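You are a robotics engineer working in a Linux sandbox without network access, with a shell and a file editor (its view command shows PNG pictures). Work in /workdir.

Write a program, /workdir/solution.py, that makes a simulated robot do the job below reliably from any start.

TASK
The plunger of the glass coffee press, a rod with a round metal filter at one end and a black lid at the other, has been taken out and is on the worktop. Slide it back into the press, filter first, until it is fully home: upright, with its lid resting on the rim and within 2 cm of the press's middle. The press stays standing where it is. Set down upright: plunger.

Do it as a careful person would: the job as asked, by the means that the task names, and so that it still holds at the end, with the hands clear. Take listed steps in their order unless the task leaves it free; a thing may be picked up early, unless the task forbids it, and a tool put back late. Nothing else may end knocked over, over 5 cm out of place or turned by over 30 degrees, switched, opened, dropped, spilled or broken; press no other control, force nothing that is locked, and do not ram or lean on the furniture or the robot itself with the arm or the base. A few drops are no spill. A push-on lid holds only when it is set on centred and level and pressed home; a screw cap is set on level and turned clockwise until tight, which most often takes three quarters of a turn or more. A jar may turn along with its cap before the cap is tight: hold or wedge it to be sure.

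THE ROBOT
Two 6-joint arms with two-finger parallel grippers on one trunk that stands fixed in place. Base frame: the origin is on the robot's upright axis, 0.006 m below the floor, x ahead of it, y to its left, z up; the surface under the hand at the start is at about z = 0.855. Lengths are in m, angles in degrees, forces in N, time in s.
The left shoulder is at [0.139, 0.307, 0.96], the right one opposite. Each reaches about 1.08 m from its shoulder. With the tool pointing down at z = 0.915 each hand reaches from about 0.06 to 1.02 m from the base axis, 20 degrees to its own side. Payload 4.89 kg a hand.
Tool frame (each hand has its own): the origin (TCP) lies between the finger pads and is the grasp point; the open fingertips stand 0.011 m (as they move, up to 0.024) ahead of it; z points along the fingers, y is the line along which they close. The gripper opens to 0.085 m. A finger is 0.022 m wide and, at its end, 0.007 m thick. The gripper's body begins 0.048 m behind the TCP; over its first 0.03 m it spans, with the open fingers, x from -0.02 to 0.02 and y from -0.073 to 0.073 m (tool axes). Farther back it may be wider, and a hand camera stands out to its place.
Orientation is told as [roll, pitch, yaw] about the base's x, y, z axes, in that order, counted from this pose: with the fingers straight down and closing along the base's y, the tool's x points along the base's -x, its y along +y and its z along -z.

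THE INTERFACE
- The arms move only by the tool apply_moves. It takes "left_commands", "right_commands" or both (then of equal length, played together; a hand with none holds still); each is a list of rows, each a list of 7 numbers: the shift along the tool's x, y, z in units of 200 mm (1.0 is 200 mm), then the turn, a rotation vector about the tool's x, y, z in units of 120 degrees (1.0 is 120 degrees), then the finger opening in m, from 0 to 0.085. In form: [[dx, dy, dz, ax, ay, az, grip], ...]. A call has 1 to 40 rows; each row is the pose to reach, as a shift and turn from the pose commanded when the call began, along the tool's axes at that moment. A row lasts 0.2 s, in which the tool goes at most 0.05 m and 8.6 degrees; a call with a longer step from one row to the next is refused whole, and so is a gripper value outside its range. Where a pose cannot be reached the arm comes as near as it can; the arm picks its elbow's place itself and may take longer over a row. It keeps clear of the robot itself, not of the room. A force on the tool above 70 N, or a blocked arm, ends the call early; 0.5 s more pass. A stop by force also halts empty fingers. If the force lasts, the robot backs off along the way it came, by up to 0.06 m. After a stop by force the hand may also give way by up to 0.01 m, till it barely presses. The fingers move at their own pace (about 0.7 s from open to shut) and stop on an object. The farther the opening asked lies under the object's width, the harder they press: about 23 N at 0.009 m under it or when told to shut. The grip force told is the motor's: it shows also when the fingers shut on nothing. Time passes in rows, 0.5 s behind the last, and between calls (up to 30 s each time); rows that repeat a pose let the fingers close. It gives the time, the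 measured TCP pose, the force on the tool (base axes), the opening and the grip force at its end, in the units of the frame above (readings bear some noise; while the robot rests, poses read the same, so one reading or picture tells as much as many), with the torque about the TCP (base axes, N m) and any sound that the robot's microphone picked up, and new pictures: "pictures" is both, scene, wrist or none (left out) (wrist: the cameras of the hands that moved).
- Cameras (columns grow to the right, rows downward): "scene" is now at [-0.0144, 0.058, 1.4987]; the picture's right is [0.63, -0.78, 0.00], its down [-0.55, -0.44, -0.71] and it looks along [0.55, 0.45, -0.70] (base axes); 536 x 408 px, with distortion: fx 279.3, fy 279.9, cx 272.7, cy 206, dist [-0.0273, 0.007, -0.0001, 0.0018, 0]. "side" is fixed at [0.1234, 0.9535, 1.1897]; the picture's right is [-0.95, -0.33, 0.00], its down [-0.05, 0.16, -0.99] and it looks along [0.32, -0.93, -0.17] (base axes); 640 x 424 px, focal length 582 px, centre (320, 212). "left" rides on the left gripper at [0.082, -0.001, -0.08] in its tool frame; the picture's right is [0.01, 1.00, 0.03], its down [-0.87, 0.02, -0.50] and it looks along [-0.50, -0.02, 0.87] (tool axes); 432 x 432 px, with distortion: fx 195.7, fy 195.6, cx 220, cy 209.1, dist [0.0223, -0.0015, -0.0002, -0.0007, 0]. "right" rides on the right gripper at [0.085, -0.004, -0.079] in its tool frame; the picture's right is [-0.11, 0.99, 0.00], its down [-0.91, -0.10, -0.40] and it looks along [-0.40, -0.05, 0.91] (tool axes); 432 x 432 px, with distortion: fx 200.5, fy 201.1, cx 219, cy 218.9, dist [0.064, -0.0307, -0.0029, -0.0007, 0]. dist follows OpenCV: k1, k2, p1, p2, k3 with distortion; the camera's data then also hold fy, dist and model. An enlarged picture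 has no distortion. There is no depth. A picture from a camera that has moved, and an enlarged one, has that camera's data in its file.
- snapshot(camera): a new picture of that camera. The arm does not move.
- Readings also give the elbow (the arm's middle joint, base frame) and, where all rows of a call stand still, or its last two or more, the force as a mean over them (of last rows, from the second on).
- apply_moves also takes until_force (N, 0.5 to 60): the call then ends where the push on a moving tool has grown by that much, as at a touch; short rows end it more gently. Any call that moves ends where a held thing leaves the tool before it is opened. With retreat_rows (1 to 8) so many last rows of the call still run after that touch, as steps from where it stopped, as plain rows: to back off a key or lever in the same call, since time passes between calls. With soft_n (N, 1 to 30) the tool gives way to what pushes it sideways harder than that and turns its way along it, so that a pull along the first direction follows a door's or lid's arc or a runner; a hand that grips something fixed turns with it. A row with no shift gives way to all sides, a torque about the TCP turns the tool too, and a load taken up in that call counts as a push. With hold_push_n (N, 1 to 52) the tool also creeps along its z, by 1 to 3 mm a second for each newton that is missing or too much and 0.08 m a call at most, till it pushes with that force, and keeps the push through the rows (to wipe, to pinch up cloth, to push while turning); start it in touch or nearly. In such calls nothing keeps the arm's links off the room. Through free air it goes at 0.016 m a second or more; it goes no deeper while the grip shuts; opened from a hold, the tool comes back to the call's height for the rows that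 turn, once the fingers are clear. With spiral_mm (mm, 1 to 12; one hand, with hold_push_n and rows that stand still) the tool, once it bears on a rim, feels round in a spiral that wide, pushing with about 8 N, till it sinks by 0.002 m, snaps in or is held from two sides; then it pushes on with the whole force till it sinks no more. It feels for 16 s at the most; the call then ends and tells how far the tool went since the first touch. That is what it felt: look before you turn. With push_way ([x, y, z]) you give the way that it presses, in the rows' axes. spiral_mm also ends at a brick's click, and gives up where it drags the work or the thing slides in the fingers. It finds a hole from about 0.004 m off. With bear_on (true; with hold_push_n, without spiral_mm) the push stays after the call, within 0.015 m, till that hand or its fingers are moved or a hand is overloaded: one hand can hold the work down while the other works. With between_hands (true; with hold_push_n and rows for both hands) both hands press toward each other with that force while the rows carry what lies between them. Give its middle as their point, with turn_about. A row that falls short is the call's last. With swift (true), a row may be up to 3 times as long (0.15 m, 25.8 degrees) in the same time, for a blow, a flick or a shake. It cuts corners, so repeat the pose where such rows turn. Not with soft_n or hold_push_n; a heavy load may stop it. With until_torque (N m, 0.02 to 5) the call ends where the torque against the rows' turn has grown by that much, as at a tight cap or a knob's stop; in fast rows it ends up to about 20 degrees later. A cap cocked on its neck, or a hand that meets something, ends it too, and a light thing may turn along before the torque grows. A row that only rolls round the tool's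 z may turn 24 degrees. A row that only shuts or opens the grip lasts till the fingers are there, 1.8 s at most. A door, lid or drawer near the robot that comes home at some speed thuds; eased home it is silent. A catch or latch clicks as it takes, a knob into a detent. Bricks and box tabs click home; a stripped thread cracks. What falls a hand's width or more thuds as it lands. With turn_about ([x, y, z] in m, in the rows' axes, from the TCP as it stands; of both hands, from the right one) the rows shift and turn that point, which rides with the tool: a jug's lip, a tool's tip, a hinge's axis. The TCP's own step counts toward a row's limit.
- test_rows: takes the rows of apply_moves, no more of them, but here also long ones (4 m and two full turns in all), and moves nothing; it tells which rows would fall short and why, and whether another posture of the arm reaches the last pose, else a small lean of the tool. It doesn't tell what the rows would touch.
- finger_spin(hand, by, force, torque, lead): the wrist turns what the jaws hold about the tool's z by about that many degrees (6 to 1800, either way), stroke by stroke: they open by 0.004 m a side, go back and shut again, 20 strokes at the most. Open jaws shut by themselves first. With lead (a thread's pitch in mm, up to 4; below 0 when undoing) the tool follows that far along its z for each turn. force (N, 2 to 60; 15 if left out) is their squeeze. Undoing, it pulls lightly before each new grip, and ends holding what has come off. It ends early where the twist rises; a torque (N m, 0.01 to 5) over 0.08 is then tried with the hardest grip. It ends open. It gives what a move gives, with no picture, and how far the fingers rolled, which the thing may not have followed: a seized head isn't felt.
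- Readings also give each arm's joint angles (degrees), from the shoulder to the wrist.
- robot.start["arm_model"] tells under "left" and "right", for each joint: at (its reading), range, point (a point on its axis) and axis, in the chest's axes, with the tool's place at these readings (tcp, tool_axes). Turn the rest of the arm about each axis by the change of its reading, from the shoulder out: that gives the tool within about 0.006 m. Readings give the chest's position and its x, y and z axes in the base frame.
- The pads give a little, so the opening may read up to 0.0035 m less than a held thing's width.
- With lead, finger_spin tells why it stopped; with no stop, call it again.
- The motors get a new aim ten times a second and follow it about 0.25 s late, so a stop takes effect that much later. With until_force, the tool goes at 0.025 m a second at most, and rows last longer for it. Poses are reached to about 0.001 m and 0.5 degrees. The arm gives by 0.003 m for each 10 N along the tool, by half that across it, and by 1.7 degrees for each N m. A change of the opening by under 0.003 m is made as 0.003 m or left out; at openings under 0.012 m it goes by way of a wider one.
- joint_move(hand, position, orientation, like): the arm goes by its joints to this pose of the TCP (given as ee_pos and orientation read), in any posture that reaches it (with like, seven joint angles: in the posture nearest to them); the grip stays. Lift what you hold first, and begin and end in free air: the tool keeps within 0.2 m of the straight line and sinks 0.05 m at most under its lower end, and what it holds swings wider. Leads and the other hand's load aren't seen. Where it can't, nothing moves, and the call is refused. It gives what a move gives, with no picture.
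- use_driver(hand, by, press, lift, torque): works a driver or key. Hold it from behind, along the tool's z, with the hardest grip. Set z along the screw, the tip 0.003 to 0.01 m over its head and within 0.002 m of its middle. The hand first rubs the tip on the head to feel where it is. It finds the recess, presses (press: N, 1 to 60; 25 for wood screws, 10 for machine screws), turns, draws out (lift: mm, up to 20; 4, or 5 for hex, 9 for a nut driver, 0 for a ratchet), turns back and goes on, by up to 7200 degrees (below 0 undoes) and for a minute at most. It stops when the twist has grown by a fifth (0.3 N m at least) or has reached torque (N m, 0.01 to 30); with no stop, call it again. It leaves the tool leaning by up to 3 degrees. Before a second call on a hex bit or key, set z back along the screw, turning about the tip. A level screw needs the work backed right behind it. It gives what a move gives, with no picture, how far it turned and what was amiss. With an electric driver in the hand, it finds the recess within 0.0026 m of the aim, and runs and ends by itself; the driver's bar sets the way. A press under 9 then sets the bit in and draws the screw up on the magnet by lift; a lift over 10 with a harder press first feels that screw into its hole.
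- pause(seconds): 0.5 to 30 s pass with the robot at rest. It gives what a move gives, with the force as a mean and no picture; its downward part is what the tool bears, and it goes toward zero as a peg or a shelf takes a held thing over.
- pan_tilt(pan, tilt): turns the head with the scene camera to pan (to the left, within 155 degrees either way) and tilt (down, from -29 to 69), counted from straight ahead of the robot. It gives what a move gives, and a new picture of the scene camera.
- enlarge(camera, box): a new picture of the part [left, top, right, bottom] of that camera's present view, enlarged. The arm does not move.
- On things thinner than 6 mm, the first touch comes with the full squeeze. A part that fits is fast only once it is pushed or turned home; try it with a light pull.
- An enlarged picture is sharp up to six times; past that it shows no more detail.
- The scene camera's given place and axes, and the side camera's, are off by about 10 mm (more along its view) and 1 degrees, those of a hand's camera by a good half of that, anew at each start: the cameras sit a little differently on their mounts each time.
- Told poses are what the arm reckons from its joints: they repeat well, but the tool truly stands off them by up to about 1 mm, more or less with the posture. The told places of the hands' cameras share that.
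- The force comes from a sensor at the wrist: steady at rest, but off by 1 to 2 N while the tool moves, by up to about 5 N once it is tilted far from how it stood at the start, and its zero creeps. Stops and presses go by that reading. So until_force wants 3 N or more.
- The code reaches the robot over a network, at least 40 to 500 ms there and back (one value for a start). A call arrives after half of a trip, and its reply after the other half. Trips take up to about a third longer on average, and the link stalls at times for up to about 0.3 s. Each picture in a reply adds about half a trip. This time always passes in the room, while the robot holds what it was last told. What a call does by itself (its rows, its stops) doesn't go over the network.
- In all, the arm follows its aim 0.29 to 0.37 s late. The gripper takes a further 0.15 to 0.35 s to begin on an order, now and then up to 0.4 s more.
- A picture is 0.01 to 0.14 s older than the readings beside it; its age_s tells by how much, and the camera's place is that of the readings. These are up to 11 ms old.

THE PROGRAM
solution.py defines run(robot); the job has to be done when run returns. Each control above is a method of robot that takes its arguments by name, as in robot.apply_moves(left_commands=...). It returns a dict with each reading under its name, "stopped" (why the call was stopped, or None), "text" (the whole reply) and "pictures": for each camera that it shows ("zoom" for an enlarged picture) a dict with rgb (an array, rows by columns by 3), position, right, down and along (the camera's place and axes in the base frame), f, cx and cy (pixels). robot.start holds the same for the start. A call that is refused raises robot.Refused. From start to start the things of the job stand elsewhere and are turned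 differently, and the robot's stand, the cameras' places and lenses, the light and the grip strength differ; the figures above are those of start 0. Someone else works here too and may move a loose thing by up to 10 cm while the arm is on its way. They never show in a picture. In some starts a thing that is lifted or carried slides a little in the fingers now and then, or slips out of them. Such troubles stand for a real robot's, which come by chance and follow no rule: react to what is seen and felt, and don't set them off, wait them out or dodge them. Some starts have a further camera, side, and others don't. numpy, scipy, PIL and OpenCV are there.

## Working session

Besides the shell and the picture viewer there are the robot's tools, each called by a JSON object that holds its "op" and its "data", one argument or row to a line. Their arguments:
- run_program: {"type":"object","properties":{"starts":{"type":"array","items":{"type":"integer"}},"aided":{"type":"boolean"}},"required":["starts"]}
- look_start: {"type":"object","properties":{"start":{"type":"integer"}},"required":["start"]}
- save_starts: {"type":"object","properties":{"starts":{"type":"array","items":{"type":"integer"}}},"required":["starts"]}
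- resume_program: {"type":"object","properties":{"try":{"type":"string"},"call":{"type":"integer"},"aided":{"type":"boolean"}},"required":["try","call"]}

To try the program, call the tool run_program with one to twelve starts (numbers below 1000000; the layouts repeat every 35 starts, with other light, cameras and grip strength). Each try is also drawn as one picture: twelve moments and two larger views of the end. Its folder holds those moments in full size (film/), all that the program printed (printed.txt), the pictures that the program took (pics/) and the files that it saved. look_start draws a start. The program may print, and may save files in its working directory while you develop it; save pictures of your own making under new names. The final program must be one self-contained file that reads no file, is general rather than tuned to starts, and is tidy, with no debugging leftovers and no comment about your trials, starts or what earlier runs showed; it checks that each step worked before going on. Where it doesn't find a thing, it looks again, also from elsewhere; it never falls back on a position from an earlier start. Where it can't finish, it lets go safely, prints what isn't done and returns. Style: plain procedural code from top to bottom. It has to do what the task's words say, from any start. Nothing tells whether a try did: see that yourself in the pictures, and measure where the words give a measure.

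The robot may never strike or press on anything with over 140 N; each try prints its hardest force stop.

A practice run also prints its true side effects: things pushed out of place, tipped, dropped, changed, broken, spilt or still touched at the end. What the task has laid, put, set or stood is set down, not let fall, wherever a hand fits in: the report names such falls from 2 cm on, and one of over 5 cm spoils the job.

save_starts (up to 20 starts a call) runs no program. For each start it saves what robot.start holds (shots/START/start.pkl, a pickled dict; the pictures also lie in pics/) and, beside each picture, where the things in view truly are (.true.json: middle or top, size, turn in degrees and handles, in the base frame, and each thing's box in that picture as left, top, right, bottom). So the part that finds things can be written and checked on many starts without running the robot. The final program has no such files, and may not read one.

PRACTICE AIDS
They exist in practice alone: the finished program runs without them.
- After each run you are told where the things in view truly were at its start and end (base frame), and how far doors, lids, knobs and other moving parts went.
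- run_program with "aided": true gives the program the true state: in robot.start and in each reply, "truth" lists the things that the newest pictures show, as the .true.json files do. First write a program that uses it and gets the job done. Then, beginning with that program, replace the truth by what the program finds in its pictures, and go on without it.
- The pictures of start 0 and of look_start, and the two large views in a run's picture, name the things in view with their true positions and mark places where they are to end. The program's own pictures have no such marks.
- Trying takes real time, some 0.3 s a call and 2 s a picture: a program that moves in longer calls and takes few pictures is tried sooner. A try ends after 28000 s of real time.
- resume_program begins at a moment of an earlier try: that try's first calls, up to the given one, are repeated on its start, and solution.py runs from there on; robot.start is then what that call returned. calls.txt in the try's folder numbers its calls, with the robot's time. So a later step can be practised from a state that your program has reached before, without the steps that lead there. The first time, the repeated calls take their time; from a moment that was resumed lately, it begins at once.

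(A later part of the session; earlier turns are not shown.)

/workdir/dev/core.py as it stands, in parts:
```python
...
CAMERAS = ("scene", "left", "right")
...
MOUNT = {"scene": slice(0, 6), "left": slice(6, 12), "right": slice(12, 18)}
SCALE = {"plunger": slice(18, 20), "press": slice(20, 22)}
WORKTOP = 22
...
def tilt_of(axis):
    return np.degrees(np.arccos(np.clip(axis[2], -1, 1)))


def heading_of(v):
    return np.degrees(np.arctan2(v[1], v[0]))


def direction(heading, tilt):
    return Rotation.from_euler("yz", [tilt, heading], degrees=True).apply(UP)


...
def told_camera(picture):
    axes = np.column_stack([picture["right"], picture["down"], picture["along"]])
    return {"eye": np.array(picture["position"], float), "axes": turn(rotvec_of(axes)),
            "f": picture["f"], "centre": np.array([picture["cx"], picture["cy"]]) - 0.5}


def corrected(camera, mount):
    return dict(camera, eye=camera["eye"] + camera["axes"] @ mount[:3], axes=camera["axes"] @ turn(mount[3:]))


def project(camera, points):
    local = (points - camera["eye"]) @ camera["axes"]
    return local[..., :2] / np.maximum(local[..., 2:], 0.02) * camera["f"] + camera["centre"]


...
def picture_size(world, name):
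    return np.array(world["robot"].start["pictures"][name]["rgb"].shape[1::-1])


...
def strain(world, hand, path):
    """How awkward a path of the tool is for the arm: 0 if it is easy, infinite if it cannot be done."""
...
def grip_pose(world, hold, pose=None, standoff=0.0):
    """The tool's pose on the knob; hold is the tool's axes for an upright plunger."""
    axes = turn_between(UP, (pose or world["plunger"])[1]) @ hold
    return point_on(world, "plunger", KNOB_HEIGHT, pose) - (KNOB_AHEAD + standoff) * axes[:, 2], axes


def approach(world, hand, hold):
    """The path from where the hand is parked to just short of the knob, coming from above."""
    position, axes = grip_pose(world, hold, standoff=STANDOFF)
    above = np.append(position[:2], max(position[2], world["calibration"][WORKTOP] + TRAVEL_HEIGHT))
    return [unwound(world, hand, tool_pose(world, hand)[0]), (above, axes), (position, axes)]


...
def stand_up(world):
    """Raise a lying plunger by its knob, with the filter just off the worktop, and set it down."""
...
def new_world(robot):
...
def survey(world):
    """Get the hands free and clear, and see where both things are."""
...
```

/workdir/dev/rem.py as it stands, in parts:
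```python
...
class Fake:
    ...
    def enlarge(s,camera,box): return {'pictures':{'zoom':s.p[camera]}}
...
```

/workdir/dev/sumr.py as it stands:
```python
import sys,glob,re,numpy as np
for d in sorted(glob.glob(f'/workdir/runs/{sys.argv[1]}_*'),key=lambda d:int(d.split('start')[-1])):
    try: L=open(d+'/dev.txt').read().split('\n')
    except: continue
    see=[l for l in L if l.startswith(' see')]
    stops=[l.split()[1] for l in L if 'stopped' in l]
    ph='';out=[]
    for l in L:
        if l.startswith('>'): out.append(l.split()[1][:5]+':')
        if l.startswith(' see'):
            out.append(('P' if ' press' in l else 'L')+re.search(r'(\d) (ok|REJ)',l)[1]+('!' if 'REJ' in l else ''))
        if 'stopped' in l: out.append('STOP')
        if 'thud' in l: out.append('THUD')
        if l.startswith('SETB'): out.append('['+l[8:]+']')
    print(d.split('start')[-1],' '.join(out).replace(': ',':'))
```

{"op": "run_program", "data": {
  "starts": [4,11,26,2,33,34,1,7]
}}

```text
start 4: the program ran to its end; ended at 80 s after 70 calls; force stops 0; side effects: none; picture: runs/012_start4/film.png
truly, at the start (base frame, m): plunger middle [0.314, 0.122, 0.944], turned -94.0 degrees; canister lid middle [0.661, -0.203, 0.987], turned 137.0 degrees; cocoa canister middle [0.661, -0.203, 0.919], turned 137.0 degrees; tap spout middle [0.636, 0.643, 1.105], turned to 0.0 degrees (shut 0.0, open 60.0); coffee press middle [0.396, -0.076, 0.931], turned -12.0 degrees; tap lever middle [0.712, 0.591, 0.917], turned to -0.0 degrees (shut 0.0, open 40.0); mug middle [0.722, 0.033, 0.895], turned 93.0 degrees
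truly, at the end (base frame, m): plunger middle [0.372, -0.071, 0.965], turned -94.0 degrees
truly, parts that move: tap spout turns from 0 (shut) to 60 (open) degrees: 0 at the start, 0 to 0 on the way, 0 at the end; tap lever turns from 0 (shut) to 40 (open) degrees: -0 at the start, -0 to -0 on the way, -0 at the end; top brewing unit drawer slides from 0 (shut) to 445 (open) mm: 0 at the start, 0 to 0 on the way, 0 at the end
Done: the plunger is home, with its lid on the rim of the press.

start 11: the program ran to its end; ended at 164 s after 116 calls; force stops 0; side effects: none; picture: runs/012_start11/film.png
truly, at the start (base frame, m): plunger middle [0.361, 0.14, 0.934], turned 133.0 degrees; bag of sugar middle [0.712, -0.206, 0.903], turned 8.0 degrees; coffee press middle [0.448, -0.118, 0.92], turned -23.0 degrees; mug middle [0.721, 0.084, 0.886], turned 92.0 degrees; tap spout middle [0.687, 0.64, 1.092], turned to 0.0 degrees (shut 0.0, open 60.0); top brewing unit drawer middle [0.499, -0.042, 0.726], slid to 0.0 (shut 0.0, open 0.44)
truly, at the end (base frame, m): plunger middle [0.425, -0.108, 0.954], turned 139.0 degrees
truly, parts that move: tap spout turns from 0 (shut) to 60 (open) degrees: 0 at the start, 0 to 0 on the way, 0 at the end; top brewing unit drawer slides from 0 (shut) to 440 (open) mm: 0 at the start, 0 to 0 on the way, 0 at the end
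Setback: the plunger slipped out of the fingers.
Done: the plunger is home, with its lid on the rim of the press.

start 26: the program ran to its end; ended at 1524 s after 1153 calls; force stops 0; side effects: press lid on the floor; press lid was dropped, not set down; picture: runs/012_start26/film.png
truly, at the start (base frame, m): plunger middle [0.493, 0.164, 0.973], turned 72.0 degrees; press top [0.479, -0.11, 0.888], turned 69.0 degrees; flask cap middle [0.643, -0.139, 1.02], turned 153.0 degrees; flask cap middle [0.701, 0.166, 1.009], turned -163.0 degrees; coffee press middle [0.488, -0.086, 0.959], turned 69.0 degrees; vacuum flask middle [0.643, -0.139, 0.936], turned 153.0 degrees; travel mug middle [0.701, 0.166, 0.943], turned -163.0 degrees; mug middle [0.618, -0.025, 0.924], turned 83.0 degrees; tap spout middle [0.805, 0.585, 1.137], turned to 0.0 degrees (shut 0.0, open 60.0); top brewing unit drawer middle [0.511, -0.083, 0.759], slid to 0.0 (shut 0.0, open 0.454)
truly, at the end (base frame, m): plunger middle [-0.005, 0.266, 0.074], turned -178.0 degrees; press top [0.479, -0.114, 0.888], turned 67.0 degrees; flask cap middle [0.643, -0.139, 1.02], turned 153.0 degrees; tap spout middle [0.805, 0.585, 1.137], turned to 0.0 degrees (shut 0.0, open 60.0); flask cap middle [0.701, 0.166, 1.009], turned -163.0 degrees
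truly, parts that move: tap spout turns from 0 (shut) to 60 (open) degrees: 0 at the start, 0 to 0 on the way, 0 at the end; top brewing unit drawer slides from 0 (shut) to 454 (open) mm: 0 at the start, 0 to 0 on the way, 0 at the end
Setback: the plunger slipped out of the fingers.
Setback: the plunger is nowhere to be seen on the worktop.
Setback: the plunger is nowhere to be seen on the worktop.
Setback: the plunger is nowhere to be seen on the worktop.
Setback: the plunger is nowhere to be seen on the worktop.
Setback: the plunger is nowhere to be seen on the worktop.
Setback: the plunger is nowhere to be seen on the worktop.
Setback: the plunger is nowhere to be seen on the worktop.
Setback: the plunger is nowhere to be seen on the worktop.
Setback: the plunger is nowhere to be seen on the worktop.
Not done: the plunger has not been seen fully home in the press.

start 2: the program ran to its end; ended at 112 s after 70 calls; force stops 0; side effects: none; picture: runs/012_start2/film.png
truly, at the start (base frame, m): plunger middle [0.517, -0.004, 0.981], turned 16.0 degrees; press top [0.336, -0.17, 0.895], turned 47.0 degrees; flask cap middle [0.652, 0.067, 1.11], turned -102.0 degrees; vacuum flask middle [0.652, 0.067, 0.993], turned -102.0 degrees; coffee press middle [0.353, -0.151, 0.967], turned 47.0 degrees; mug middle [0.707, -0.045, 0.932], turned 90.0 degrees
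truly, at the end (base frame, m): plunger middle [0.335, -0.169, 1.002], turned 15.0 degrees; flask cap middle [0.652, 0.067, 1.11], turned -102.0 degrees
truly, parts that move: top brewing unit drawer slides from 0 (shut) to 457 (open) mm: 0 at the start, 0 to 0 on the way, 0 at the end
Done: the plunger is home, with its lid on the rim of the press.

start 33: the program ran to its end; ended at 85 s after 69 calls; force stops 0; side effects: none; picture: runs/012_start33/film.png
truly, at the start (base frame, m): plunger middle [0.302, 0.116, 0.936], turned -98.0 degrees; press top [0.438, -0.091, 0.852], turned -64.0 degrees; coffee press middle [0.449, -0.114, 0.922], turned -64.0 degrees; mug middle [0.558, 0.048, 0.887], turned 93.0 degrees
truly, at the end (base frame, m): plunger middle [0.438, -0.091, 0.956], turned -98.0 degrees; press top [0.438, -0.091, 0.852], turned -64.0 degrees
truly, parts that move: tap spout turns from 0 (shut) to 60 (open) degrees: 0 at the start, 0 to 0 on the way, 0 at the end; top brewing unit drawer slides from 0 (shut) to 444 (open) mm: 0 at the start, 0 to 0 on the way, 0 at the end
Done: the plunger is home, with its lid on the rim of the press.

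start 34: the program ran to its end; ended at 70 s after 64 calls; force stops 0; side effects: none; picture: runs/012_start34/film.png
truly, at the start (base frame, m): plunger middle [0.383, -0.006, 0.971], turned 160.0 degrees; canister lid middle [0.731, -0.341, 1.015], turned 34.0 degrees; cocoa canister middle [0.731, -0.341, 0.945], turned 34.0 degrees; coffee press middle [0.546, -0.101, 0.957], turned 114.0 degrees; bag of sugar middle [0.776, -0.163, 0.94], turned -68.0 degrees
truly, at the end (base frame, m): plunger middle [0.555, -0.124, 0.993], turned 160.0 degrees; canister lid middle [0.731, -0.341, 1.015], turned 34.0 degrees
truly, parts that move: top brewing unit drawer slides from 0 (shut) to 459 (open) mm: 0 at the start, 0 to 0 on the way, 0 at the end
Done: the plunger is home, with its lid on the rim of the press.

start 1: the program ran to its end; ended at 102 s after 69 calls; force stops 0; side effects: none; picture: runs/012_start1/film.png
truly, at the start (base frame, m): plunger middle [0.838, 0.08, 0.966], turned 42.0 degrees; coffee press middle [0.894, -0.073, 0.952], turned 179.0 degrees; canister lid middle [1.0, 0.187, 1.009], turned 118.0 degrees
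truly, at the end (base frame, m): plunger middle [0.92, -0.074, 0.987], turned 41.0 degrees
truly, parts that move: top brewing unit drawer slides from 0 (shut) to 451 (open) mm: 0 at the start, 0 to 0 on the way, 0 at the end; second brewing unit drawer slides from 0 (shut) to 451 (open) mm: 0 at the start, 0 to 0 on the way, 0 at the end
Done: the plunger is home, with its lid on the rim of the press.

start 7: the program ran to its end; ended at 75 s after 72 calls; force stops 0; side effects: none; picture: runs/012_start7/film.png
truly, at the start (base frame, m): plunger middle [0.292, -0.097, 0.96], turned -117.0 degrees; coffee press middle [0.53, -0.294, 0.946], turned -17.0 degrees; flask cap middle [0.67, -0.163, 0.994], turned -109.0 degrees; mug middle [0.708, -0.266, 0.911], turned 86.0 degrees; vacuum flask middle [0.67, -0.163, 0.927], turned -109.0 degrees
truly, at the end (base frame, m): plunger middle [0.505, -0.287, 0.982], turned -117.0 degrees
truly, parts that move: top brewing unit drawer slides from 0 (shut) to 456 (open) mm: 0 at the start, 0 to 0 on the way, 0 at the end
Done: the plunger is home, with its lid on the rim of the press.
```

```bash
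cd /workdir/dev && python sumr.py 012
```

```text
1 searc:P1 searc:L1 watch:P3 L3 pick_:L3 L3 enter:P2 L3 P2 L3 L3 push_:P3 L3 STOP P3 L3 let_g:watch:P3 L3
2 searc:P1 searc:L2 watch:P3 L3 pick_:L3 L3 enter:P3! P2 L3 P3! P2 L3 L3 push_:P3 L3 STOP P3! P2 L3 let_g:watch:P3 L3
4 searc:P1 searc:L1 watch:P3 L3 pick_:L3 L3 enter:P3! P2 L3 P3 L3 L3 push_:P3! P2! P2 L3 STOP P3! P2 L3 let_g:watch:P3 L3
7 searc:P2 searc:L2 watch:P3 L3 pick_:L3 L3 enter:P3! P2 L3 P3! P2 L3 L3 push_:P3! P2! P2 L3 STOP P3! P2 L3 let_g:watch:P3 L3
11 searc:P1 searc:L2 watch:P3 L3 pick_:L3 L3 STOP [pick_up the plunger slipped out of the fingers] watch:P3 searc:L3 stand:L3 L2 set_d:L1 STOP let_g:watch:P3 L3 pick_:L3 L3 enter:P3! P2 L3 L3 push_:P3 L3 STOP P3 L3 let_g:watch:P3 L3
26 searc:P1 searc:L2 watch:P3 L3 pick_:L3 L3 STOP THUD [pick_up the plunger slipped out of the fingers] watch:THUD P3 searc:watch:searc:watch:searc:watch:searc:watch:searc:watch:P3 searc:watch:searc:watch:searc:watch:searc:watch:searc:watch:P3 searc:watch:searc:watch:searc:watch:searc:watch:searc:watch:P3 searc:watch:searc:watch:searc:watch:searc:watch:searc:watch:P3 searc:watch:searc:watch:searc:watch:searc:watch:searc:watch:P3 searc:watch:searc:watch:searc:watch:searc:watch:searc:watch:P3 searc:watch:searc:watch:searc:watch:searc:watch:searc:watch:P3 searc:watch:searc:watch:searc:watch:searc:watch:searc:watch:P3 searc:watch:searc:watch:searc:watch:searc:watch:searc:
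33 searc:P1 searc:L1 watch:P3 L3 pick_:L3 L3 enter:P2 L3 P3! P2 L3 L3 push_:P3 L3 STOP P3! P2 L3 let_g:watch:P3 L3
34 searc:P2 searc:L2 watch:P3 L3 pick_:L3 L3 enter:P3 L3 L3 push_:P3! P2 L3 STOP P3! P2 L3 let_g:watch:P3 L3
```

```bash
cd /workdir/dev && for s in 26 11; do grep -B2 -A7 "left the tool" ../runs/012_start$s/dev.txt | grep -v "^>\|SETB" | cut -c1-190; echo; done; python - <<'EOF'
import pickle,numpy as np,core as C
for d in ('010_start4','010_start11','012_start11'):
    P=pickle.load(open(f'/workdir/runs/{d}/pics.pkl','rb'))
    for e in P:
        if 'pic' in e and e['got'] and C.tilt_of(e['got'][1][1])>60: print(d,e['got'][1][0].round(3),C.heading_of(e['got'][1][1]));break
EOF
python show.py 012_start26 16 17 18 19 22 23 24 25
```

```text
 see 18 plunger s:0.84 l:0.81 r:0.66 3 ok at [0.4912 0.1663 0.876 ] tilt 0.1 [1.03  1.014 1.029 1.025 0.876]
   mv 30.6 left 2 [0.4907, 0.167, 1.066] [0.0, -14.9, -43.0] F [0.2, 0.7, 0.7] w 0.0296 46.5  
   mv 33.1 left 14 [0.4905, 0.167, 1.2053] [0.0, -14.9, -43.0] F [-0.1, 0.7, -0.6] w 0.0 37.4 stopped in row 10 (left hand): the held thing left the tool; the commanded pose  thud
   mv 37.1 left 16 [0.3804, 0.4258, 1.3462] [0.2, -30.1, -75.6] F [0.3, 1.0, -0.2] w 0.0 37.6  thud
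   mv 38.4 right 3 [0.3798, -0.3696, 1.3459] [0.0, -29.9, 75.7] F [-0.2, -0.4, -0.2] w 0.0852 0.0  
 see 21 press s:0.76 l:0.80 r:0.79 3 ok at [ 0.4771 -0.1102  0.8758] tilt 0.0 [1.03  1.015 1.029 1.024 0.876]

 see 18 plunger s:0.78 l:0.81 r:0.78 3 ok at [0.3612 0.1429 0.8422] tilt 0.2 [1.001 0.986 1.001 0.994 0.842]
   mv 35.8 right 2 [0.3613, 0.1436, 1.0264] [0.0, -0.1, 52.6] F [0.1, -0.1, 0.9] w 0.0286 68.6  
   mv 37.8 right 13 [0.3611, 0.1439, 1.1242] [0.0, -0.1, 52.6] F [0.1, 0.3, 0.3] w 0.0 52.3 stopped in row 7 (right hand): the held thing left the tool; the commanded pose  
   mv 43.6 right 25 [0.3805, -0.3696, 1.3126] [-0.3, -29.8, 88.3] F [1.2, -0.6, 1.9] w 0.0 52.9  
   mv 45.0 left 3 [0.3801, 0.4032, 1.3122] [-0.1, -30.3, -88.2] F [-0.4, 0.6, -0.2] w 0.0853 0.0  
 see 21 press s:0.76 l:0.90 r:0.77 3 ok at [ 0.4238 -0.1057  0.8419] tilt 0.0 [1.001 0.986 1.001 0.994 0.842]
 see 31 plunger s:X l:X r:X s:X s:X s:X s:0.64 l:0.89 r:0.89 3 ok at [0.3585 0.1465 0.8785] tilt 86.7 [1.001 0.984 1.001 0.993 0.842]

010_start4 [0.335 0.142 0.883] 44.282096394958316
010_start11 [0.35  0.137 0.877] 32.8353416898971
012_start11 [0.358 0.146 0.878] 98.4865040201344
```

View /workdir/pics/a.png

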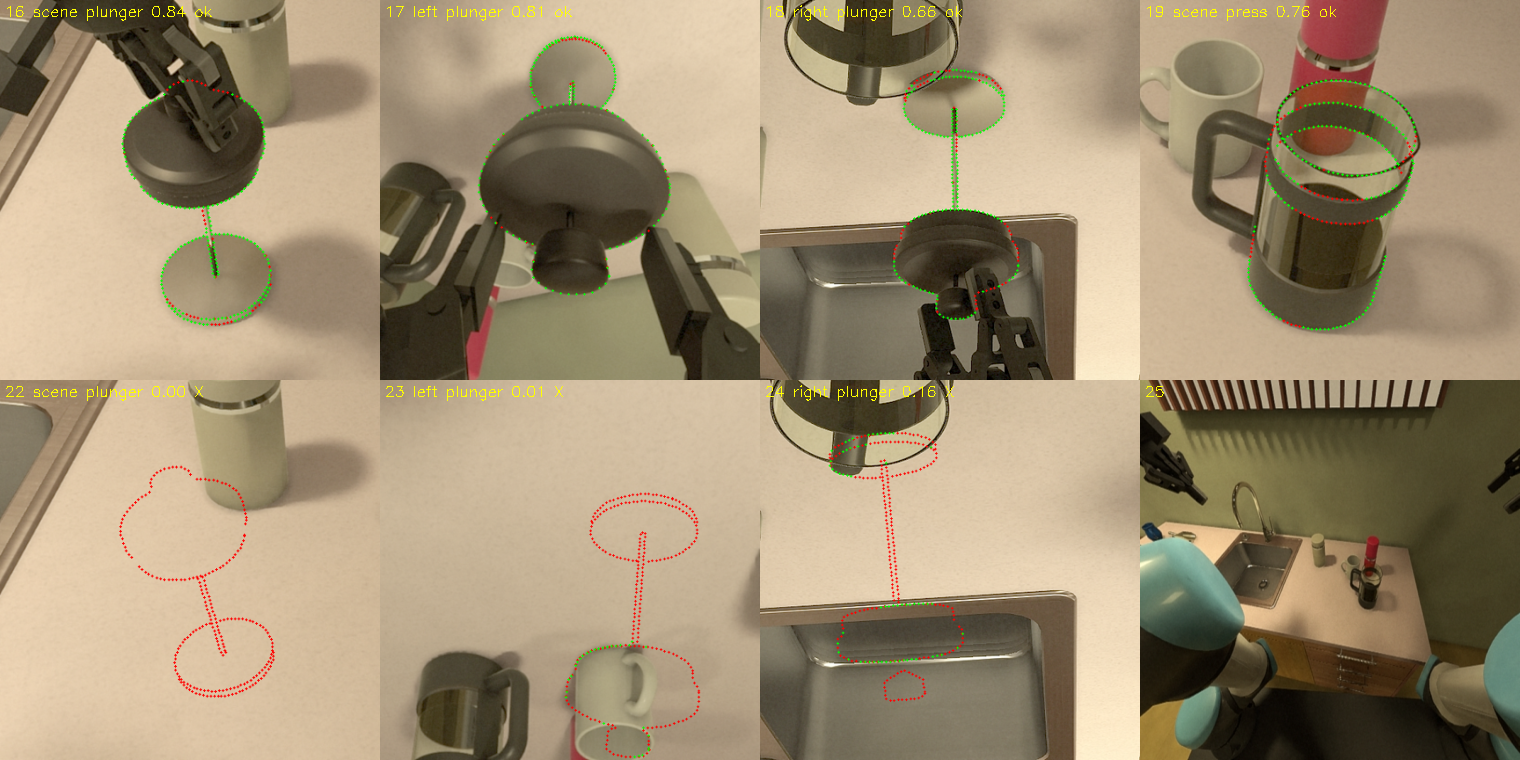

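```bash
cd /workdir/dev && cp core_v2.py core.py && cat core.py wrap.py > ../solution.py && cat > tlie.py <<'EOF'
import pickle,sys,numpy as np,core as C
from multiprocessing import Pool
class R: pass
R.start=pickle.load(open('/workdir/shots/26/start.pkl','rb'))
P=pickle.load(open('/workdir/runs/011_start26/pics.pkl','rb'));e=P[22]
class Stop(Exception): pass
def tk(world,grips,route):
    costs=[d+C.strain(world,h,C.approach(world,h,hold)+[C.grip_pose(world,hold,p) for p in route]) for d,h,hold in grips]
    raise Stop(costs)
C.take_knob=tk
def do(xy):
    out=[]
    for hd in range(0,360,30):
        w=dict(e['world'],robot=R,reading=e['reading']);w['plunger']=(np.array([*xy,w['calibration'][22]+0.04]),C.direction(hd,86.6))
        try: C.stand_up(w)
        except Stop as s: out.append('%2d'%np.isfinite(s.args[0]).sum())
    return '%s '%(xy,)+' '.join(out)
with Pool(2) as p: print('\n'.join(p.map(do,[(x,y) for x in (0.31,0.45,0.61,0.81) for y in (-0.1,0.15,0.38)])))
EOF
OMP_NUM_THREADS=1 python tlie.py
python - <<'EOF'
import cv2,numpy as np
ims=[cv2.resize(cv2.imread(f'/workdir/shots/{s}/pics/000_scene.png'),(402,306),interpolation=cv2.INTER_AREA) for s in (1,2,3,8,9,10,18,20,24,27,29,31)]
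cv2.imwrite('/workdir/pics/a.png',np.vstack([np.hstack(ims[i:i+4]) for i in range(0,12,4)]))
EOF
```

```text
(0.31, -0.1)  9 10 12 11 11 12 11  2  1  8  8  8
(0.31, 0.15)  4  8  8  8  0  0 12 12 12 15 12 11
(0.31, 0.38)  0  2  7  8  8  0  0  3  7  8  8  2
(0.45, -0.1)  2  2 10 12 13 11 10  6  7  8  8  6
(0.45, 0.15)  1  6  8  8  7  4 12  9 10 10 10  1
(0.45, 0.38)  2  3  8  8  8  7  0  4  7  8  8  6
(0.61, -0.1)  0  0  6  0  8  8  5  3  8  8  7  0
(0.61, 0.15)  0  0  6  8  8  5  4  8  8  0  0  0
(0.61, 0.38)  0  0  4  8  8  7  3  6  8  8  2  0
(0.81, -0.1)  0  0  0  0  0  0  0  0  0  0  0  0
(0.81, 0.15)  0  0  0  4  0  0  0  0  0  0  0  0
(0.81, 0.38)  0  0  0  0  4  0  0  0  4  0  0  0
```

View /workdir/pics/a.png

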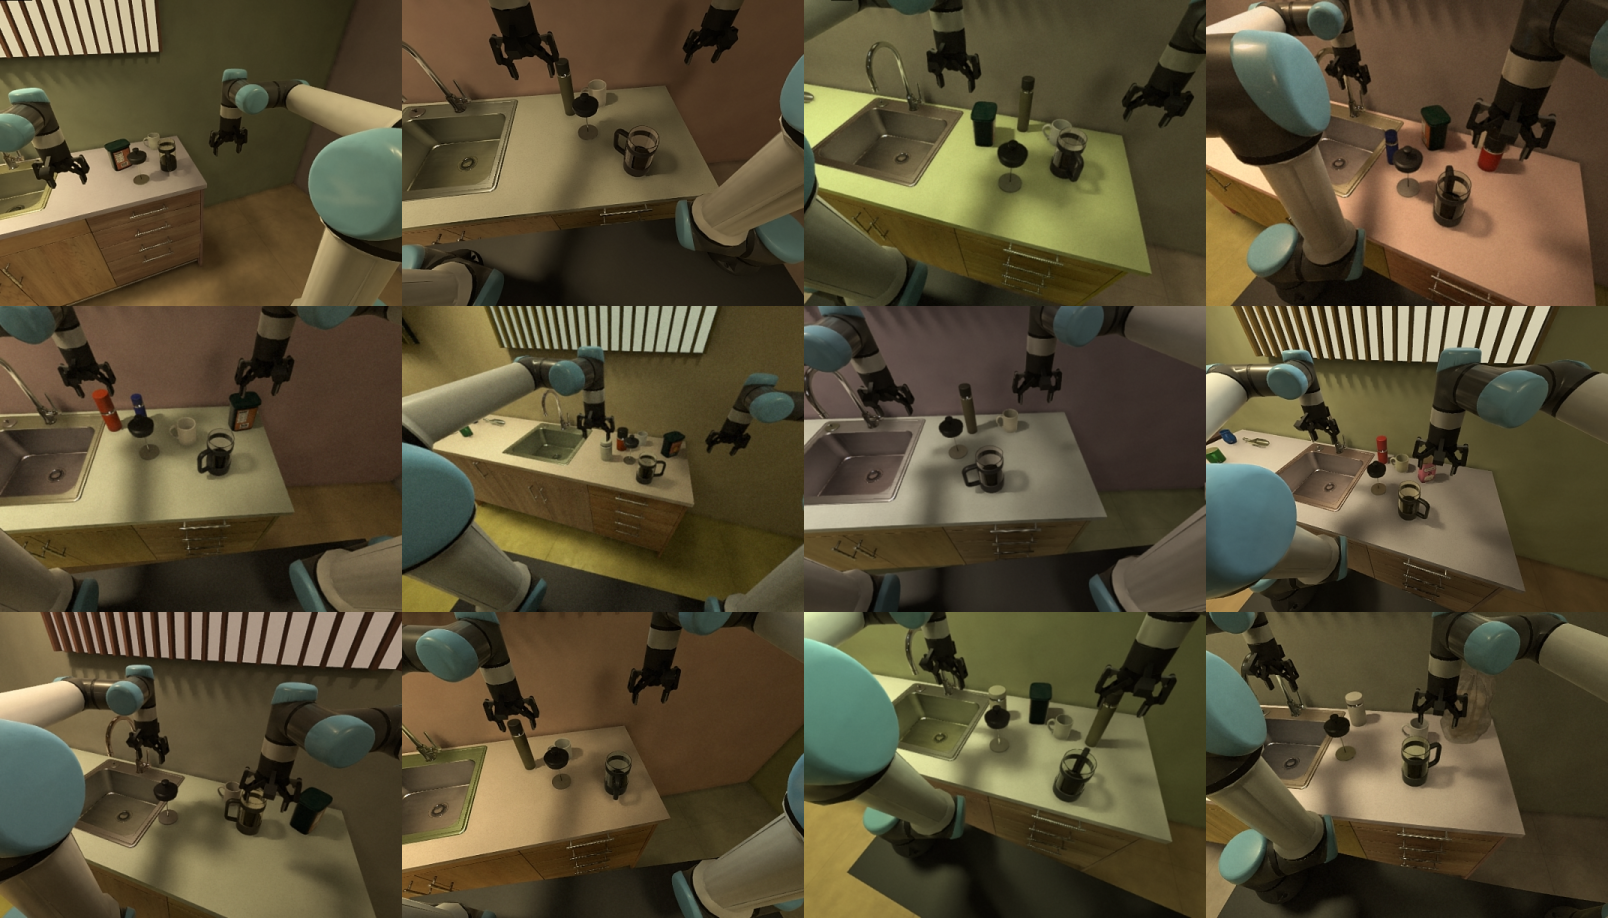

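```bash
cd /workdir/dev && cat > collect.py <<'EOF'

def run(robot):
    import pickle
    world=new_world(robot);survey(world);truth=list(robot.start.get('truth',[]));pics={}
    for n in CAMERAS:
        r=robot.enlarge(camera=n,box=[0,0,*map(int,picture_size(world,n))]);pics[n]=r['pictures']['zoom'];truth+=r.get('truth',[])
    w={k:v for k,v in world.items() if k!='robot'};w['reading']={k:v for k,v in w['reading'].items() if k!='pictures'}
    pickle.dump(dict(world=w,pics=pics,truth=truth,start=robot.start),open('views.pkl','wb'))
    raise SystemExit
EOF
sed -i '/raise SystemExit/d' collect.py; cat core.py collect.py > ../solution.py
```

```text
(no output)
```

{"op": "run_program", "data": {
  "starts": [1,2,3,8,9,10,18,20,22,27,29,31],
  "aided": true
}}

```text
start 1: the program ran to its end; ended at 25 s after 18 calls; force stops 0; side effects: none; picture: runs/013_start1/film.png
truly, at the start (base frame, m): plunger middle [0.838, 0.08, 0.966], turned 42.0 degrees; coffee press middle [0.894, -0.073, 0.952], turned 179.0 degrees; canister lid middle [1.0, 0.187, 1.009], turned 118.0 degrees
truly, at the end (base frame, m): plunger middle [0.838, 0.08, 0.966], turned 42.0 degrees

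start 2: the program ran to its end; ended at 28 s after 17 calls; force stops 0; side effects: none; picture: runs/013_start2/film.png
truly, at the start (base frame, m): plunger middle [0.517, -0.004, 0.981], turned 16.0 degrees; press top [0.336, -0.17, 0.895], turned 47.0 degrees; flask cap middle [0.652, 0.067, 1.11], turned -102.0 degrees; vacuum flask middle [0.652, 0.067, 0.993], turned -102.0 degrees; coffee press middle [0.353, -0.151, 0.967], turned 47.0 degrees; mug middle [0.707, -0.045, 0.932], turned 90.0 degrees
truly, at the end (base frame, m): plunger middle [0.517, -0.004, 0.981], turned 16.0 degrees; flask cap middle [0.652, 0.067, 1.11], turned -102.0 degrees

start 3: the program ran to its end; ended at 21 s after 17 calls; force stops 0; side effects: none; picture: runs/013_start3/film.png
truly, at the start (base frame, m): plunger middle [0.472, 0.114, 0.975], turned 24.0 degrees; press top [0.592, -0.059, 0.89], turned -156.0 degrees; canister lid middle [0.673, 0.275, 1.019], turned -170.0 degrees; coffee press middle [0.568, -0.069, 0.961], turned -156.0 degrees; cocoa canister middle [0.673, 0.275, 0.949], turned -170.0 degrees; flask cap middle [0.787, 0.135, 1.103], turned 126.0 degrees; mug middle [0.748, -0.009, 0.923], turned 92.0 degrees; vacuum flask middle [0.787, 0.135, 0.987], turned 126.0 degrees; tap spout middle [0.71, 0.693, 1.138], turned to 0.0 degrees (shut 0.0, open 60.0)
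truly, at the end (base frame, m): plunger middle [0.472, 0.114, 0.975], turned 24.0 degrees; press top [0.592, -0.059, 0.89], turned -156.0 degrees; canister lid middle [0.673, 0.275, 1.019], turned -170.0 degrees
truly, parts that move: tap spout turns from 0 (shut) to 60 (open) degrees: 0 at the start, 0 to 0 on the way, 0 at the end

start 8: the program ran to its end; ended at 19 s after 18 calls; force stops 0; side effects: none; picture: runs/013_start8/film.png
truly, at the start (base frame, m): plunger middle [0.438, 0.254, 0.972], turned 111.0 degrees; tap spout middle [0.663, 0.692, 1.135], turned to 0.0 degrees (shut 0.0, open 60.0); flask cap middle [0.535, 0.366, 1.005], turned -179.0 degrees; tap lever middle [0.739, 0.637, 0.943], turned to -0.0 degrees (shut 0.0, open 40.0); vacuum flask middle [0.535, 0.366, 0.938], turned -179.0 degrees; coffee press middle [0.418, 0.104, 0.958], turned 24.0 degrees; canister lid middle [0.706, 0.263, 1.015], turned 44.0 degrees; flask cap middle [0.67, 0.022, 1.006], turned 25.0 degrees; cocoa canister middle [0.706, 0.263, 0.946], turned 44.0 degrees; vacuum flask middle [0.67, 0.022, 0.934], turned 25.0 degrees
truly, at the end (base frame, m): plunger middle [0.438, 0.254, 0.972], turned 111.0 degrees; tap spout middle [0.663, 0.692, 1.135], turned to 0.0 degrees (shut 0.0, open 60.0); flask cap middle [0.535, 0.366, 1.005], turned -179.0 degrees
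truly, parts that move: tap spout turns from 0 (shut) to 60 (open) degrees: 0 at the start, 0 to 0 on the way, 0 at the end; tap lever turns from 0 (shut) to 40 (open) degrees: -0 at the start, -0 to -0 on the way, -0 at the end

start 9: the program ran to its end; ended at 21 s after 18 calls; force stops 0; side effects: none; picture: runs/013_start9/film.png
truly, at the start (base frame, m): plunger middle [0.572, 0.146, 0.934], turned 26.0 degrees; flask cap middle [0.741, 0.304, 0.979], turned 119.0 degrees; flask cap middle [0.759, 0.18, 0.966], turned -68.0 degrees; vacuum flask middle [0.741, 0.304, 0.898], turned 119.0 degrees; vacuum flask middle [0.759, 0.18, 0.902], turned -68.0 degrees; canister lid middle [0.693, -0.258, 0.976], turned 96.0 degrees; coffee press middle [0.457, -0.098, 0.92], turned 122.0 degrees; cocoa canister middle [0.693, -0.258, 0.909], turned 96.0 degrees; mug middle [0.626, 0.005, 0.886], turned 87.0 degrees; tap spout middle [0.74, 0.603, 1.091], turned to 0.0 degrees (shut 0.0, open 60.0); tap lever middle [0.809, 0.544, 0.907], turned to 0.0 degrees (shut 0.0, open 40.0); top brewing unit drawer middle [0.499, -0.057, 0.727], slid to 0.0 (shut 0.0, open 0.437)
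truly, at the end (base frame, m): plunger middle [0.572, 0.146, 0.934], turned 26.0 degrees
truly, parts that move: tap spout turns from 0 (shut) to 60 (open) degrees: 0 at the start, 0 to 0 on the way, 0 at the end; tap lever turns from 0 (shut) to 40 (open) degrees: 0 at the start, 0 to 0 on the way, 0 at the end; top brewing unit drawer slides from 0 (shut) to 437 (open) mm: 0 at the start, 0 to 0 on the way, 0 at the end

start 10: the program ran to its end; ended at 18 s after 18 calls; force stops 0; side effects: none; picture: runs/013_start10/film.png
truly, at the start (base frame, m): plunger middle [0.795, 0.051, 0.951], turned -38.0 degrees; press top [0.648, -0.049, 0.867], turned -84.0 degrees; flask cap middle [0.794, 0.204, 0.986], turned -86.0 degrees; canister lid middle [0.928, -0.208, 0.994], turned -53.0 degrees; coffee press middle [0.651, -0.074, 0.937], turned -84.0 degrees; cocoa canister middle [0.928, -0.208, 0.925], turned -53.0 degrees; travel mug middle [0.794, 0.204, 0.921], turned -86.0 degrees; flask cap middle [0.925, 0.121, 0.985], turned 104.0 degrees
truly, at the end (base frame, m): plunger middle [0.795, 0.051, 0.951], turned -38.0 degrees; flask cap middle [0.794, 0.204, 0.986], turned -86.0 degrees

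start 18: the program ran to its end; ended at 30 s after 17 calls; force stops 0; side effects: none; picture: runs/013_start18/film.png
truly, at the start (base frame, m): plunger middle [0.59, 0.136, 0.952], turned 3.0 degrees; flask cap middle [0.726, 0.077, 1.077], turned 44.0 degrees; coffee press middle [0.407, 0.02, 0.938], turned 109.0 degrees; vacuum flask middle [0.726, 0.077, 0.963], turned 44.0 degrees; mug middle [0.722, -0.093, 0.903], turned 87.0 degrees; tap spout middle [0.745, 0.578, 1.112], turned to 0.0 degrees (shut 0.0, open 60.0); tap lever middle [0.814, 0.518, 0.924], turned to -0.0 degrees (shut 0.0, open 40.0); top brewing unit drawer middle [0.493, -0.092, 0.741], slid to 0.0 (shut 0.0, open 0.446)
truly, at the end (base frame, m): plunger middle [0.59, 0.136, 0.952], turned 3.0 degrees
truly, parts that move: tap spout turns from 0 (shut) to 60 (open) degrees: 0 at the start, 0 to 0 on the way, 0 at the end; tap lever turns from 0 (shut) to 40 (open) degrees: -0 at the start, -0 to -0 on the way, -0 at the end; top brewing unit drawer slides from 0 (shut) to 446 (open) mm: 0 at the start, 0 to 0 on the way, 0 at the end

start 20: the program ran to its end; ended at 21 s after 19 calls; force stops 0; side effects: none; picture: runs/013_start20/film.png
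truly, at the start (base frame, m): plunger middle [0.514, 0.29, 0.955], turned 100.0 degrees; press top [0.431, 0.107, 0.872], turned -113.0 degrees; coffee press middle [0.421, 0.084, 0.942], turned -113.0 degrees; tap spout middle [0.677, 0.682, 1.116], turned to 0.0 degrees (shut 0.0, open 60.0); flask cap middle [0.742, 0.353, 1.001], turned -127.0 degrees; bag of sugar middle [0.671, 0.064, 0.925], turned 126.0 degrees; vacuum flask middle [0.742, 0.353, 0.919], turned -127.0 degrees; tap lever middle [0.752, 0.629, 0.928], turned to 0.0 degrees (shut 0.0, open 40.0)
truly, at the end (base frame, m): plunger middle [0.514, 0.29, 0.955], turned 100.0 degrees; press top [0.431, 0.107, 0.872], turned -113.0 degrees; tap spout middle [0.677, 0.682, 1.116], turned to 0.0 degrees (shut 0.0, open 60.0)
truly, parts that move: tap spout turns from 0 (shut) to 60 (open) degrees: 0 at the start, 0 to 0 on the way, 0 at the end; tap lever turns from 0 (shut) to 40 (open) degrees: 0 at the start, 0 to 0 on the way, 0 at the end

start 22: the program ran to its end; ended at 26 s after 18 calls; force stops 0; side effects: none; picture: runs/013_start22/film.png
truly, at the start (base frame, m): plunger middle [0.616, 0.238, 0.985], turned 77.0 degrees; press top [0.429, -0.037, 0.899], turned -164.0 degrees; tap spout middle [0.701, 0.57, 1.15], turned to 0.0 degrees (shut 0.0, open 60.0); flask cap middle [0.638, -0.144, 1.032], turned 140.0 degrees; coffee press middle [0.404, -0.044, 0.971], turned -164.0 degrees; vacuum flask middle [0.638, -0.144, 0.947], turned 140.0 degrees; tap lever middle [0.772, 0.508, 0.956], turned to -0.0 degrees (shut 0.0, open 40.0); mug middle [0.689, 0.062, 0.934], turned 87.0 degrees; top brewing unit drawer middle [0.443, -0.12, 0.768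], slid to 0.0 (shut 0.0, open 0.458)
truly, at the end (base frame, m): plunger middle [0.616, 0.238, 0.985], turned 77.0 degrees; tap spout middle [0.701, 0.57, 1.15], turned to 0.0 degrees (shut 0.0, open 60.0); flask cap middle [0.638, -0.144, 1.032], turned 140.0 degrees
truly, parts that move: tap spout turns from 0 (shut) to 60 (open) degrees: 0 at the start, 0 to 0 on the way, 0 at the end; tap lever turns from 0 (shut) to 40 (open) degrees: -0 at the start, -0 to -0 on the way, -0 at the end; top brewing unit drawer slides from 0 (shut) to 458 (open) mm: 0 at the start, 0 to 0 on the way, 0 at the end

start 27: the program ran to its end; ended at 21 s after 18 calls; force stops 0; side effects: none; picture: runs/013_start27/film.png
truly, at the start (base frame, m): plunger middle [0.522, 0.076, 0.945], turned 172.0 degrees; press top [0.467, -0.148, 0.861], turned 167.0 degrees; flask cap middle [0.631, 0.219, 1.071], turned -43.0 degrees; vacuum flask middle [0.631, 0.219, 0.957], turned -43.0 degrees; mug middle [0.672, 0.078, 0.893], turned 94.0 degrees; coffee press middle [0.443, -0.143, 0.931], turned 167.0 degrees; top brewing unit drawer middle [0.511, -0.004, 0.733], slid to 0.0 (shut 0.0, open 0.448)
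truly, at the end (base frame, m): plunger middle [0.522, 0.076, 0.945], turned 172.0 degrees; press top [0.467, -0.148, 0.861], turned 167.0 degrees; flask cap middle [0.631, 0.219, 1.071], turned -43.0 degrees
truly, parts that move: top brewing unit drawer slides from 0 (shut) to 448 (open) mm: 0 at the start, 0 to 0 on the way, 0 at the end

start 29: the program ran to its end; ended at 18 s after 17 calls; force stops 0; side effects: none; picture: runs/013_start29/film.png
truly, at the start (base frame, m): plunger middle [0.488, 0.277, 0.992], turned -51.0 degrees; press top [0.374, -0.032, 0.905], turned -13.0 degrees; flask cap middle [0.642, -0.086, 1.122], turned 24.0 degrees; flask cap middle [0.666, 0.357, 1.028], turned -101.0 degrees; coffee press middle [0.399, -0.038, 0.977], turned -13.0 degrees; vacuum flask middle [0.642, -0.086, 1.004], turned 24.0 degrees; travel mug middle [0.666, 0.357, 0.96], turned -101.0 degrees; tap spout middle [0.684, 0.706, 1.158], turned to 0.0 degrees (shut 0.0, open 60.0); mug middle [0.645, 0.062, 0.937], turned 95.0 degrees; canister lid middle [0.728, 0.178, 1.036], turned -165.0 degrees; tap lever middle [0.765, 0.655, 0.963], turned to 0.0 degrees (shut 0.0, open 40.0); cocoa canister middle [0.728, 0.178, 0.965], turned -165.0 degrees; top brewing unit drawer middle [0.527, -0.019, 0.774], slid to 0.0 (shut 0.0, open 0.462)
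truly, at the end (base frame, m): plunger middle [0.488, 0.277, 0.992], turned -51.0 degrees; tap spout middle [0.684, 0.706, 1.158], turned to 0.0 degrees (shut 0.0, open 60.0); flask cap middle [0.642, -0.086, 1.122], turned 24.0 degrees
truly, parts that move: tap spout turns from 0 (shut) to 60 (open) degrees: 0 at the start, 0 to 0 on the way, 0 at the end; tap lever turns from 0 (shut) to 40 (open) degrees: 0 at the start, 0 to 0 on the way, 0 at the end; top brewing unit drawer slides from 0 (shut) to 462 (open) mm: 0 at the start, 0 to 0 on the way, 0 at the end

start 31: the program ran to its end; ended at 25 s after 18 calls; force stops 0; side effects: none; picture: runs/013_start31/film.png
truly, at the start (base frame, m): plunger middle [0.524, 0.381, 0.975], turned -173.0 degrees; press top [0.46, 0.076, 0.889], turned -54.0 degrees; coffee press middle [0.476, 0.055, 0.961], turned -54.0 degrees; tap spout middle [0.67, 0.746, 1.14], turned to 0.0 degrees (shut 0.0, open 60.0); flask cap middle [0.742, 0.401, 1.011], turned 86.0 degrees; mug middle [0.669, 0.113, 0.924], turned 95.0 degrees; full carrier bag middle [0.749, -0.093, 1.029], turned 102.0 degrees; tap lever middle [0.75, 0.695, 0.947], turned to -0.0 degrees (shut 0.0, open 40.0); travel mug middle [0.742, 0.401, 0.944], turned 86.0 degrees; top brewing unit drawer middle [0.514, 0.027, 0.759], slid to 0.0 (shut 0.0, open 0.458)
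truly, at the end (base frame, m): plunger middle [0.524, 0.381, 0.975], turned -173.0 degrees; press top [0.46, 0.076, 0.889], turned -54.0 degrees; tap spout middle [0.67, 0.746, 1.14], turned to 0.0 degrees (shut 0.0, open 60.0)
truly, parts that move: tap spout turns from 0 (shut) to 60 (open) degrees: 0 at the start, 0 to 0 on the way, 0 at the end; tap lever turns from 0 (shut) to 40 (open) degrees: -0 at the start, -0 to -0 on the way, -0 at the end; top brewing unit drawer slides from 0 (shut) to 458 (open) mm: 0 at the start, 0 to 0 on the way, 0 at the end
```

```bash
cd /workdir/dev && cp core.py ../solution.py; python - <<'EOF'
import pickle
d=pickle.load(open('/workdir/runs/013_start2/views.pkl','rb'))
print({k:v['rgb'].shape for k,v in d['pics'].items()},{k:v['f'] for k,v in d['pics'].items()})
seen=set()
for t in d['truth']:
    k=(t['name'],tuple(t.get('centre',[])))
    if k not in seen: seen.add(k);print({a:t.get(a) for a in('name','centre','size','yaw')})
m=d['start']['arm_model']['left'];print(m['point'],m['axis'],m['tcp'],m['range'])
EOF
```

```text
{'scene': (408, 536, 3), 'left': (432, 432, 3), 'right': (432, 432, 3)} {'scene': 251.8, 'left': 193.4, 'right': 192.4}
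{'name': 'plunger', 'centre': [0.517, -0.004, 0.981], 'size': [0.094, 0.094, 0.195], 'yaw': 16.0}
{'name': 'press', 'centre': None, 'size': [0.064, 0.064], 'yaw': 47.0}
{'name': 'flask cap', 'centre': [0.652, 0.067, 1.11], 'size': [0.05, 0.05, 0.039], 'yaw': -102.0}
{'name': 'vacuum flask', 'centre': [0.652, 0.067, 0.993], 'size': [0.052, 0.052, 0.219], 'yaw': -102.0}
{'name': 'coffee press', 'centre': [0.353, -0.151, 0.967], 'size': [0.149, 0.092, 0.167], 'yaw': 47.0}
{'name': 'mug', 'centre': [0.707, -0.045, 0.932], 'size': [0.118, 0.079, 0.098], 'yaw': 90.0}
[[0.06, 0.42, 0.0], [0.0103, 0.2912, 0.0], [0.0103, 0.2912, 0.0], [0.0488, 0.4168, 0.4249], [0.4104, 0.2773, 0.4831], [0.3647, 0.1588, 0.4831], [0.458, 0.1228, 0.383]] [[0.0, 0.0, -1.0], [0.3599, 0.933, 0.0], [0.0, 0.0, 0.0], [0.3599, 0.933, 0.0], [-0.3599, -0.933, 0.0], [0.933, -0.3599, -0.0002], [0.0004, 0.0006, 1.0]] [0.4579, 0.1227, 0.241] [[-170.0, 170.0], [-95.0, 112.0], [0.0, 0.0], [2.0, 164.0], [-66.0, 273.0], [-170.0, 170.0], [-175.0, 175.0]]
```

```bash
cd /workdir/dev && cat > hm.py <<'EOF'
import pickle,sys,cv2,numpy as np,time
from core import *
def bare_worktop(world,camera,image,T=0.03):
    level=np.log(cv2.GaussianBlur(image,(0,0),1.0)+25)
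    slope=np.hypot(cv2.Sobel(level,cv2.CV_32F,1,0),cv2.Sobel(level,cv2.CV_32F,0,1)).max(2)/8
    plain=cv2.erode(np.uint8(slope<T),np.ones((5,5)))
    _,labels=cv2.connectedComponents(plain,connectivity=4)
    ring=[np.append(world[kind][0][:2],world['calibration'][WORKTOP])+r*direction(h,90) for kind in SCALE for r in (0.08,0.12) for h in range(0,360,20)]
    hits=lookup(labels,project(camera,np.array(ring)))
    best=np.bincount(hits,hits>0).argmax()
    return cv2.dilate(np.uint8((labels==best)&(labels>0)),np.ones((7,7)))
def lookup(table,places):
    cols,rows=np.moveaxis(np.round(places).astype(int),-1,0)
    inside=(cols>=0)&(rows>=0)&(cols<table.shape[1])&(rows<table.shape[0])
    return table[rows*inside,cols*inside]*inside
def hmap(world,pics):
    xs,ys,zs=np.arange(0,1.3,0.01),np.arange(-0.8,0.8,0.01),np.arange(0,0.4,0.01)
    g=np.stack(np.meshgrid(xs,ys,zs+world['calibration'][WORKTOP]),-1)
    free=np.zeros(g.shape[:3],bool);ms=[]
    for n in CAMERAS:
        cam=corrected(told_camera(pics[n]),world['calibration'][MOUNT[n]]);m=bare_worktop(world,cam,np.float32(pics[n]['rgb']));ms.append(m)
        free|=lookup(m,project(cam,g))>0
    H=0.01*np.cumprod(~free,2).sum(2)
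    H*=np.maximum.accumulate(H==0,1)
    return H,ms
if __name__=='__main__':
    rows=[]
    for s in sys.argv[1:]:
        d=pickle.load(open(f'/workdir/runs/013_start{s}/views.pkl','rb'));t=time.time();H,ms=hmap(d['world'],d['pics']);print(time.time()-t)
        ims=[]
        for n,m in zip(CAMERAS,ms):
            im=d['pics'][n]['rgb'][:,:,::-1].copy();im[m>0]=im[m>0]*0.6+np.array([100,40,0]);ims.append(cv2.resize(im,(int(im.shape[1]*330/im.shape[0]),330)))
        v=cv2.applyColorMap(np.uint8(H.T[::-1,::-1]/0.4*255),cv2.COLORMAP_JET);v=cv2.resize(v,None,fx=3,fy=3,interpolation=0)
        for t in d['truth']:
            if t.get('centre') and t['centre'][2]>0.85: cv2.circle(v,(int((0.795-t['centre'][1])*300),int((1.295-t['centre'][0])*300)),int(min(t['size'][:2])*150),(255,255,255),1)
        rows.append(np.hstack(ims+[v[30:360]]))
    cv2.imwrite('/workdir/pics/a.png',np.vstack(rows))
EOF
python hm.py 2 9 18 10
```

```text
0.27785730361938477
0.2436976432800293Traceback (most recent call last):
  File "/workdir/dev/hm.py", line 35, in <module>
    if t.get('centre') and t['centre'][2]>0.85: cv2.circle(v,(int((0.795-t['centre'][1])*300),int((1.295-t['centre'][0])*300)),int(min(t['size'][:2])*150),(255,255,255),1)
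                                                                                                                                       ~^^^^^^^^
KeyError: 'size'
```

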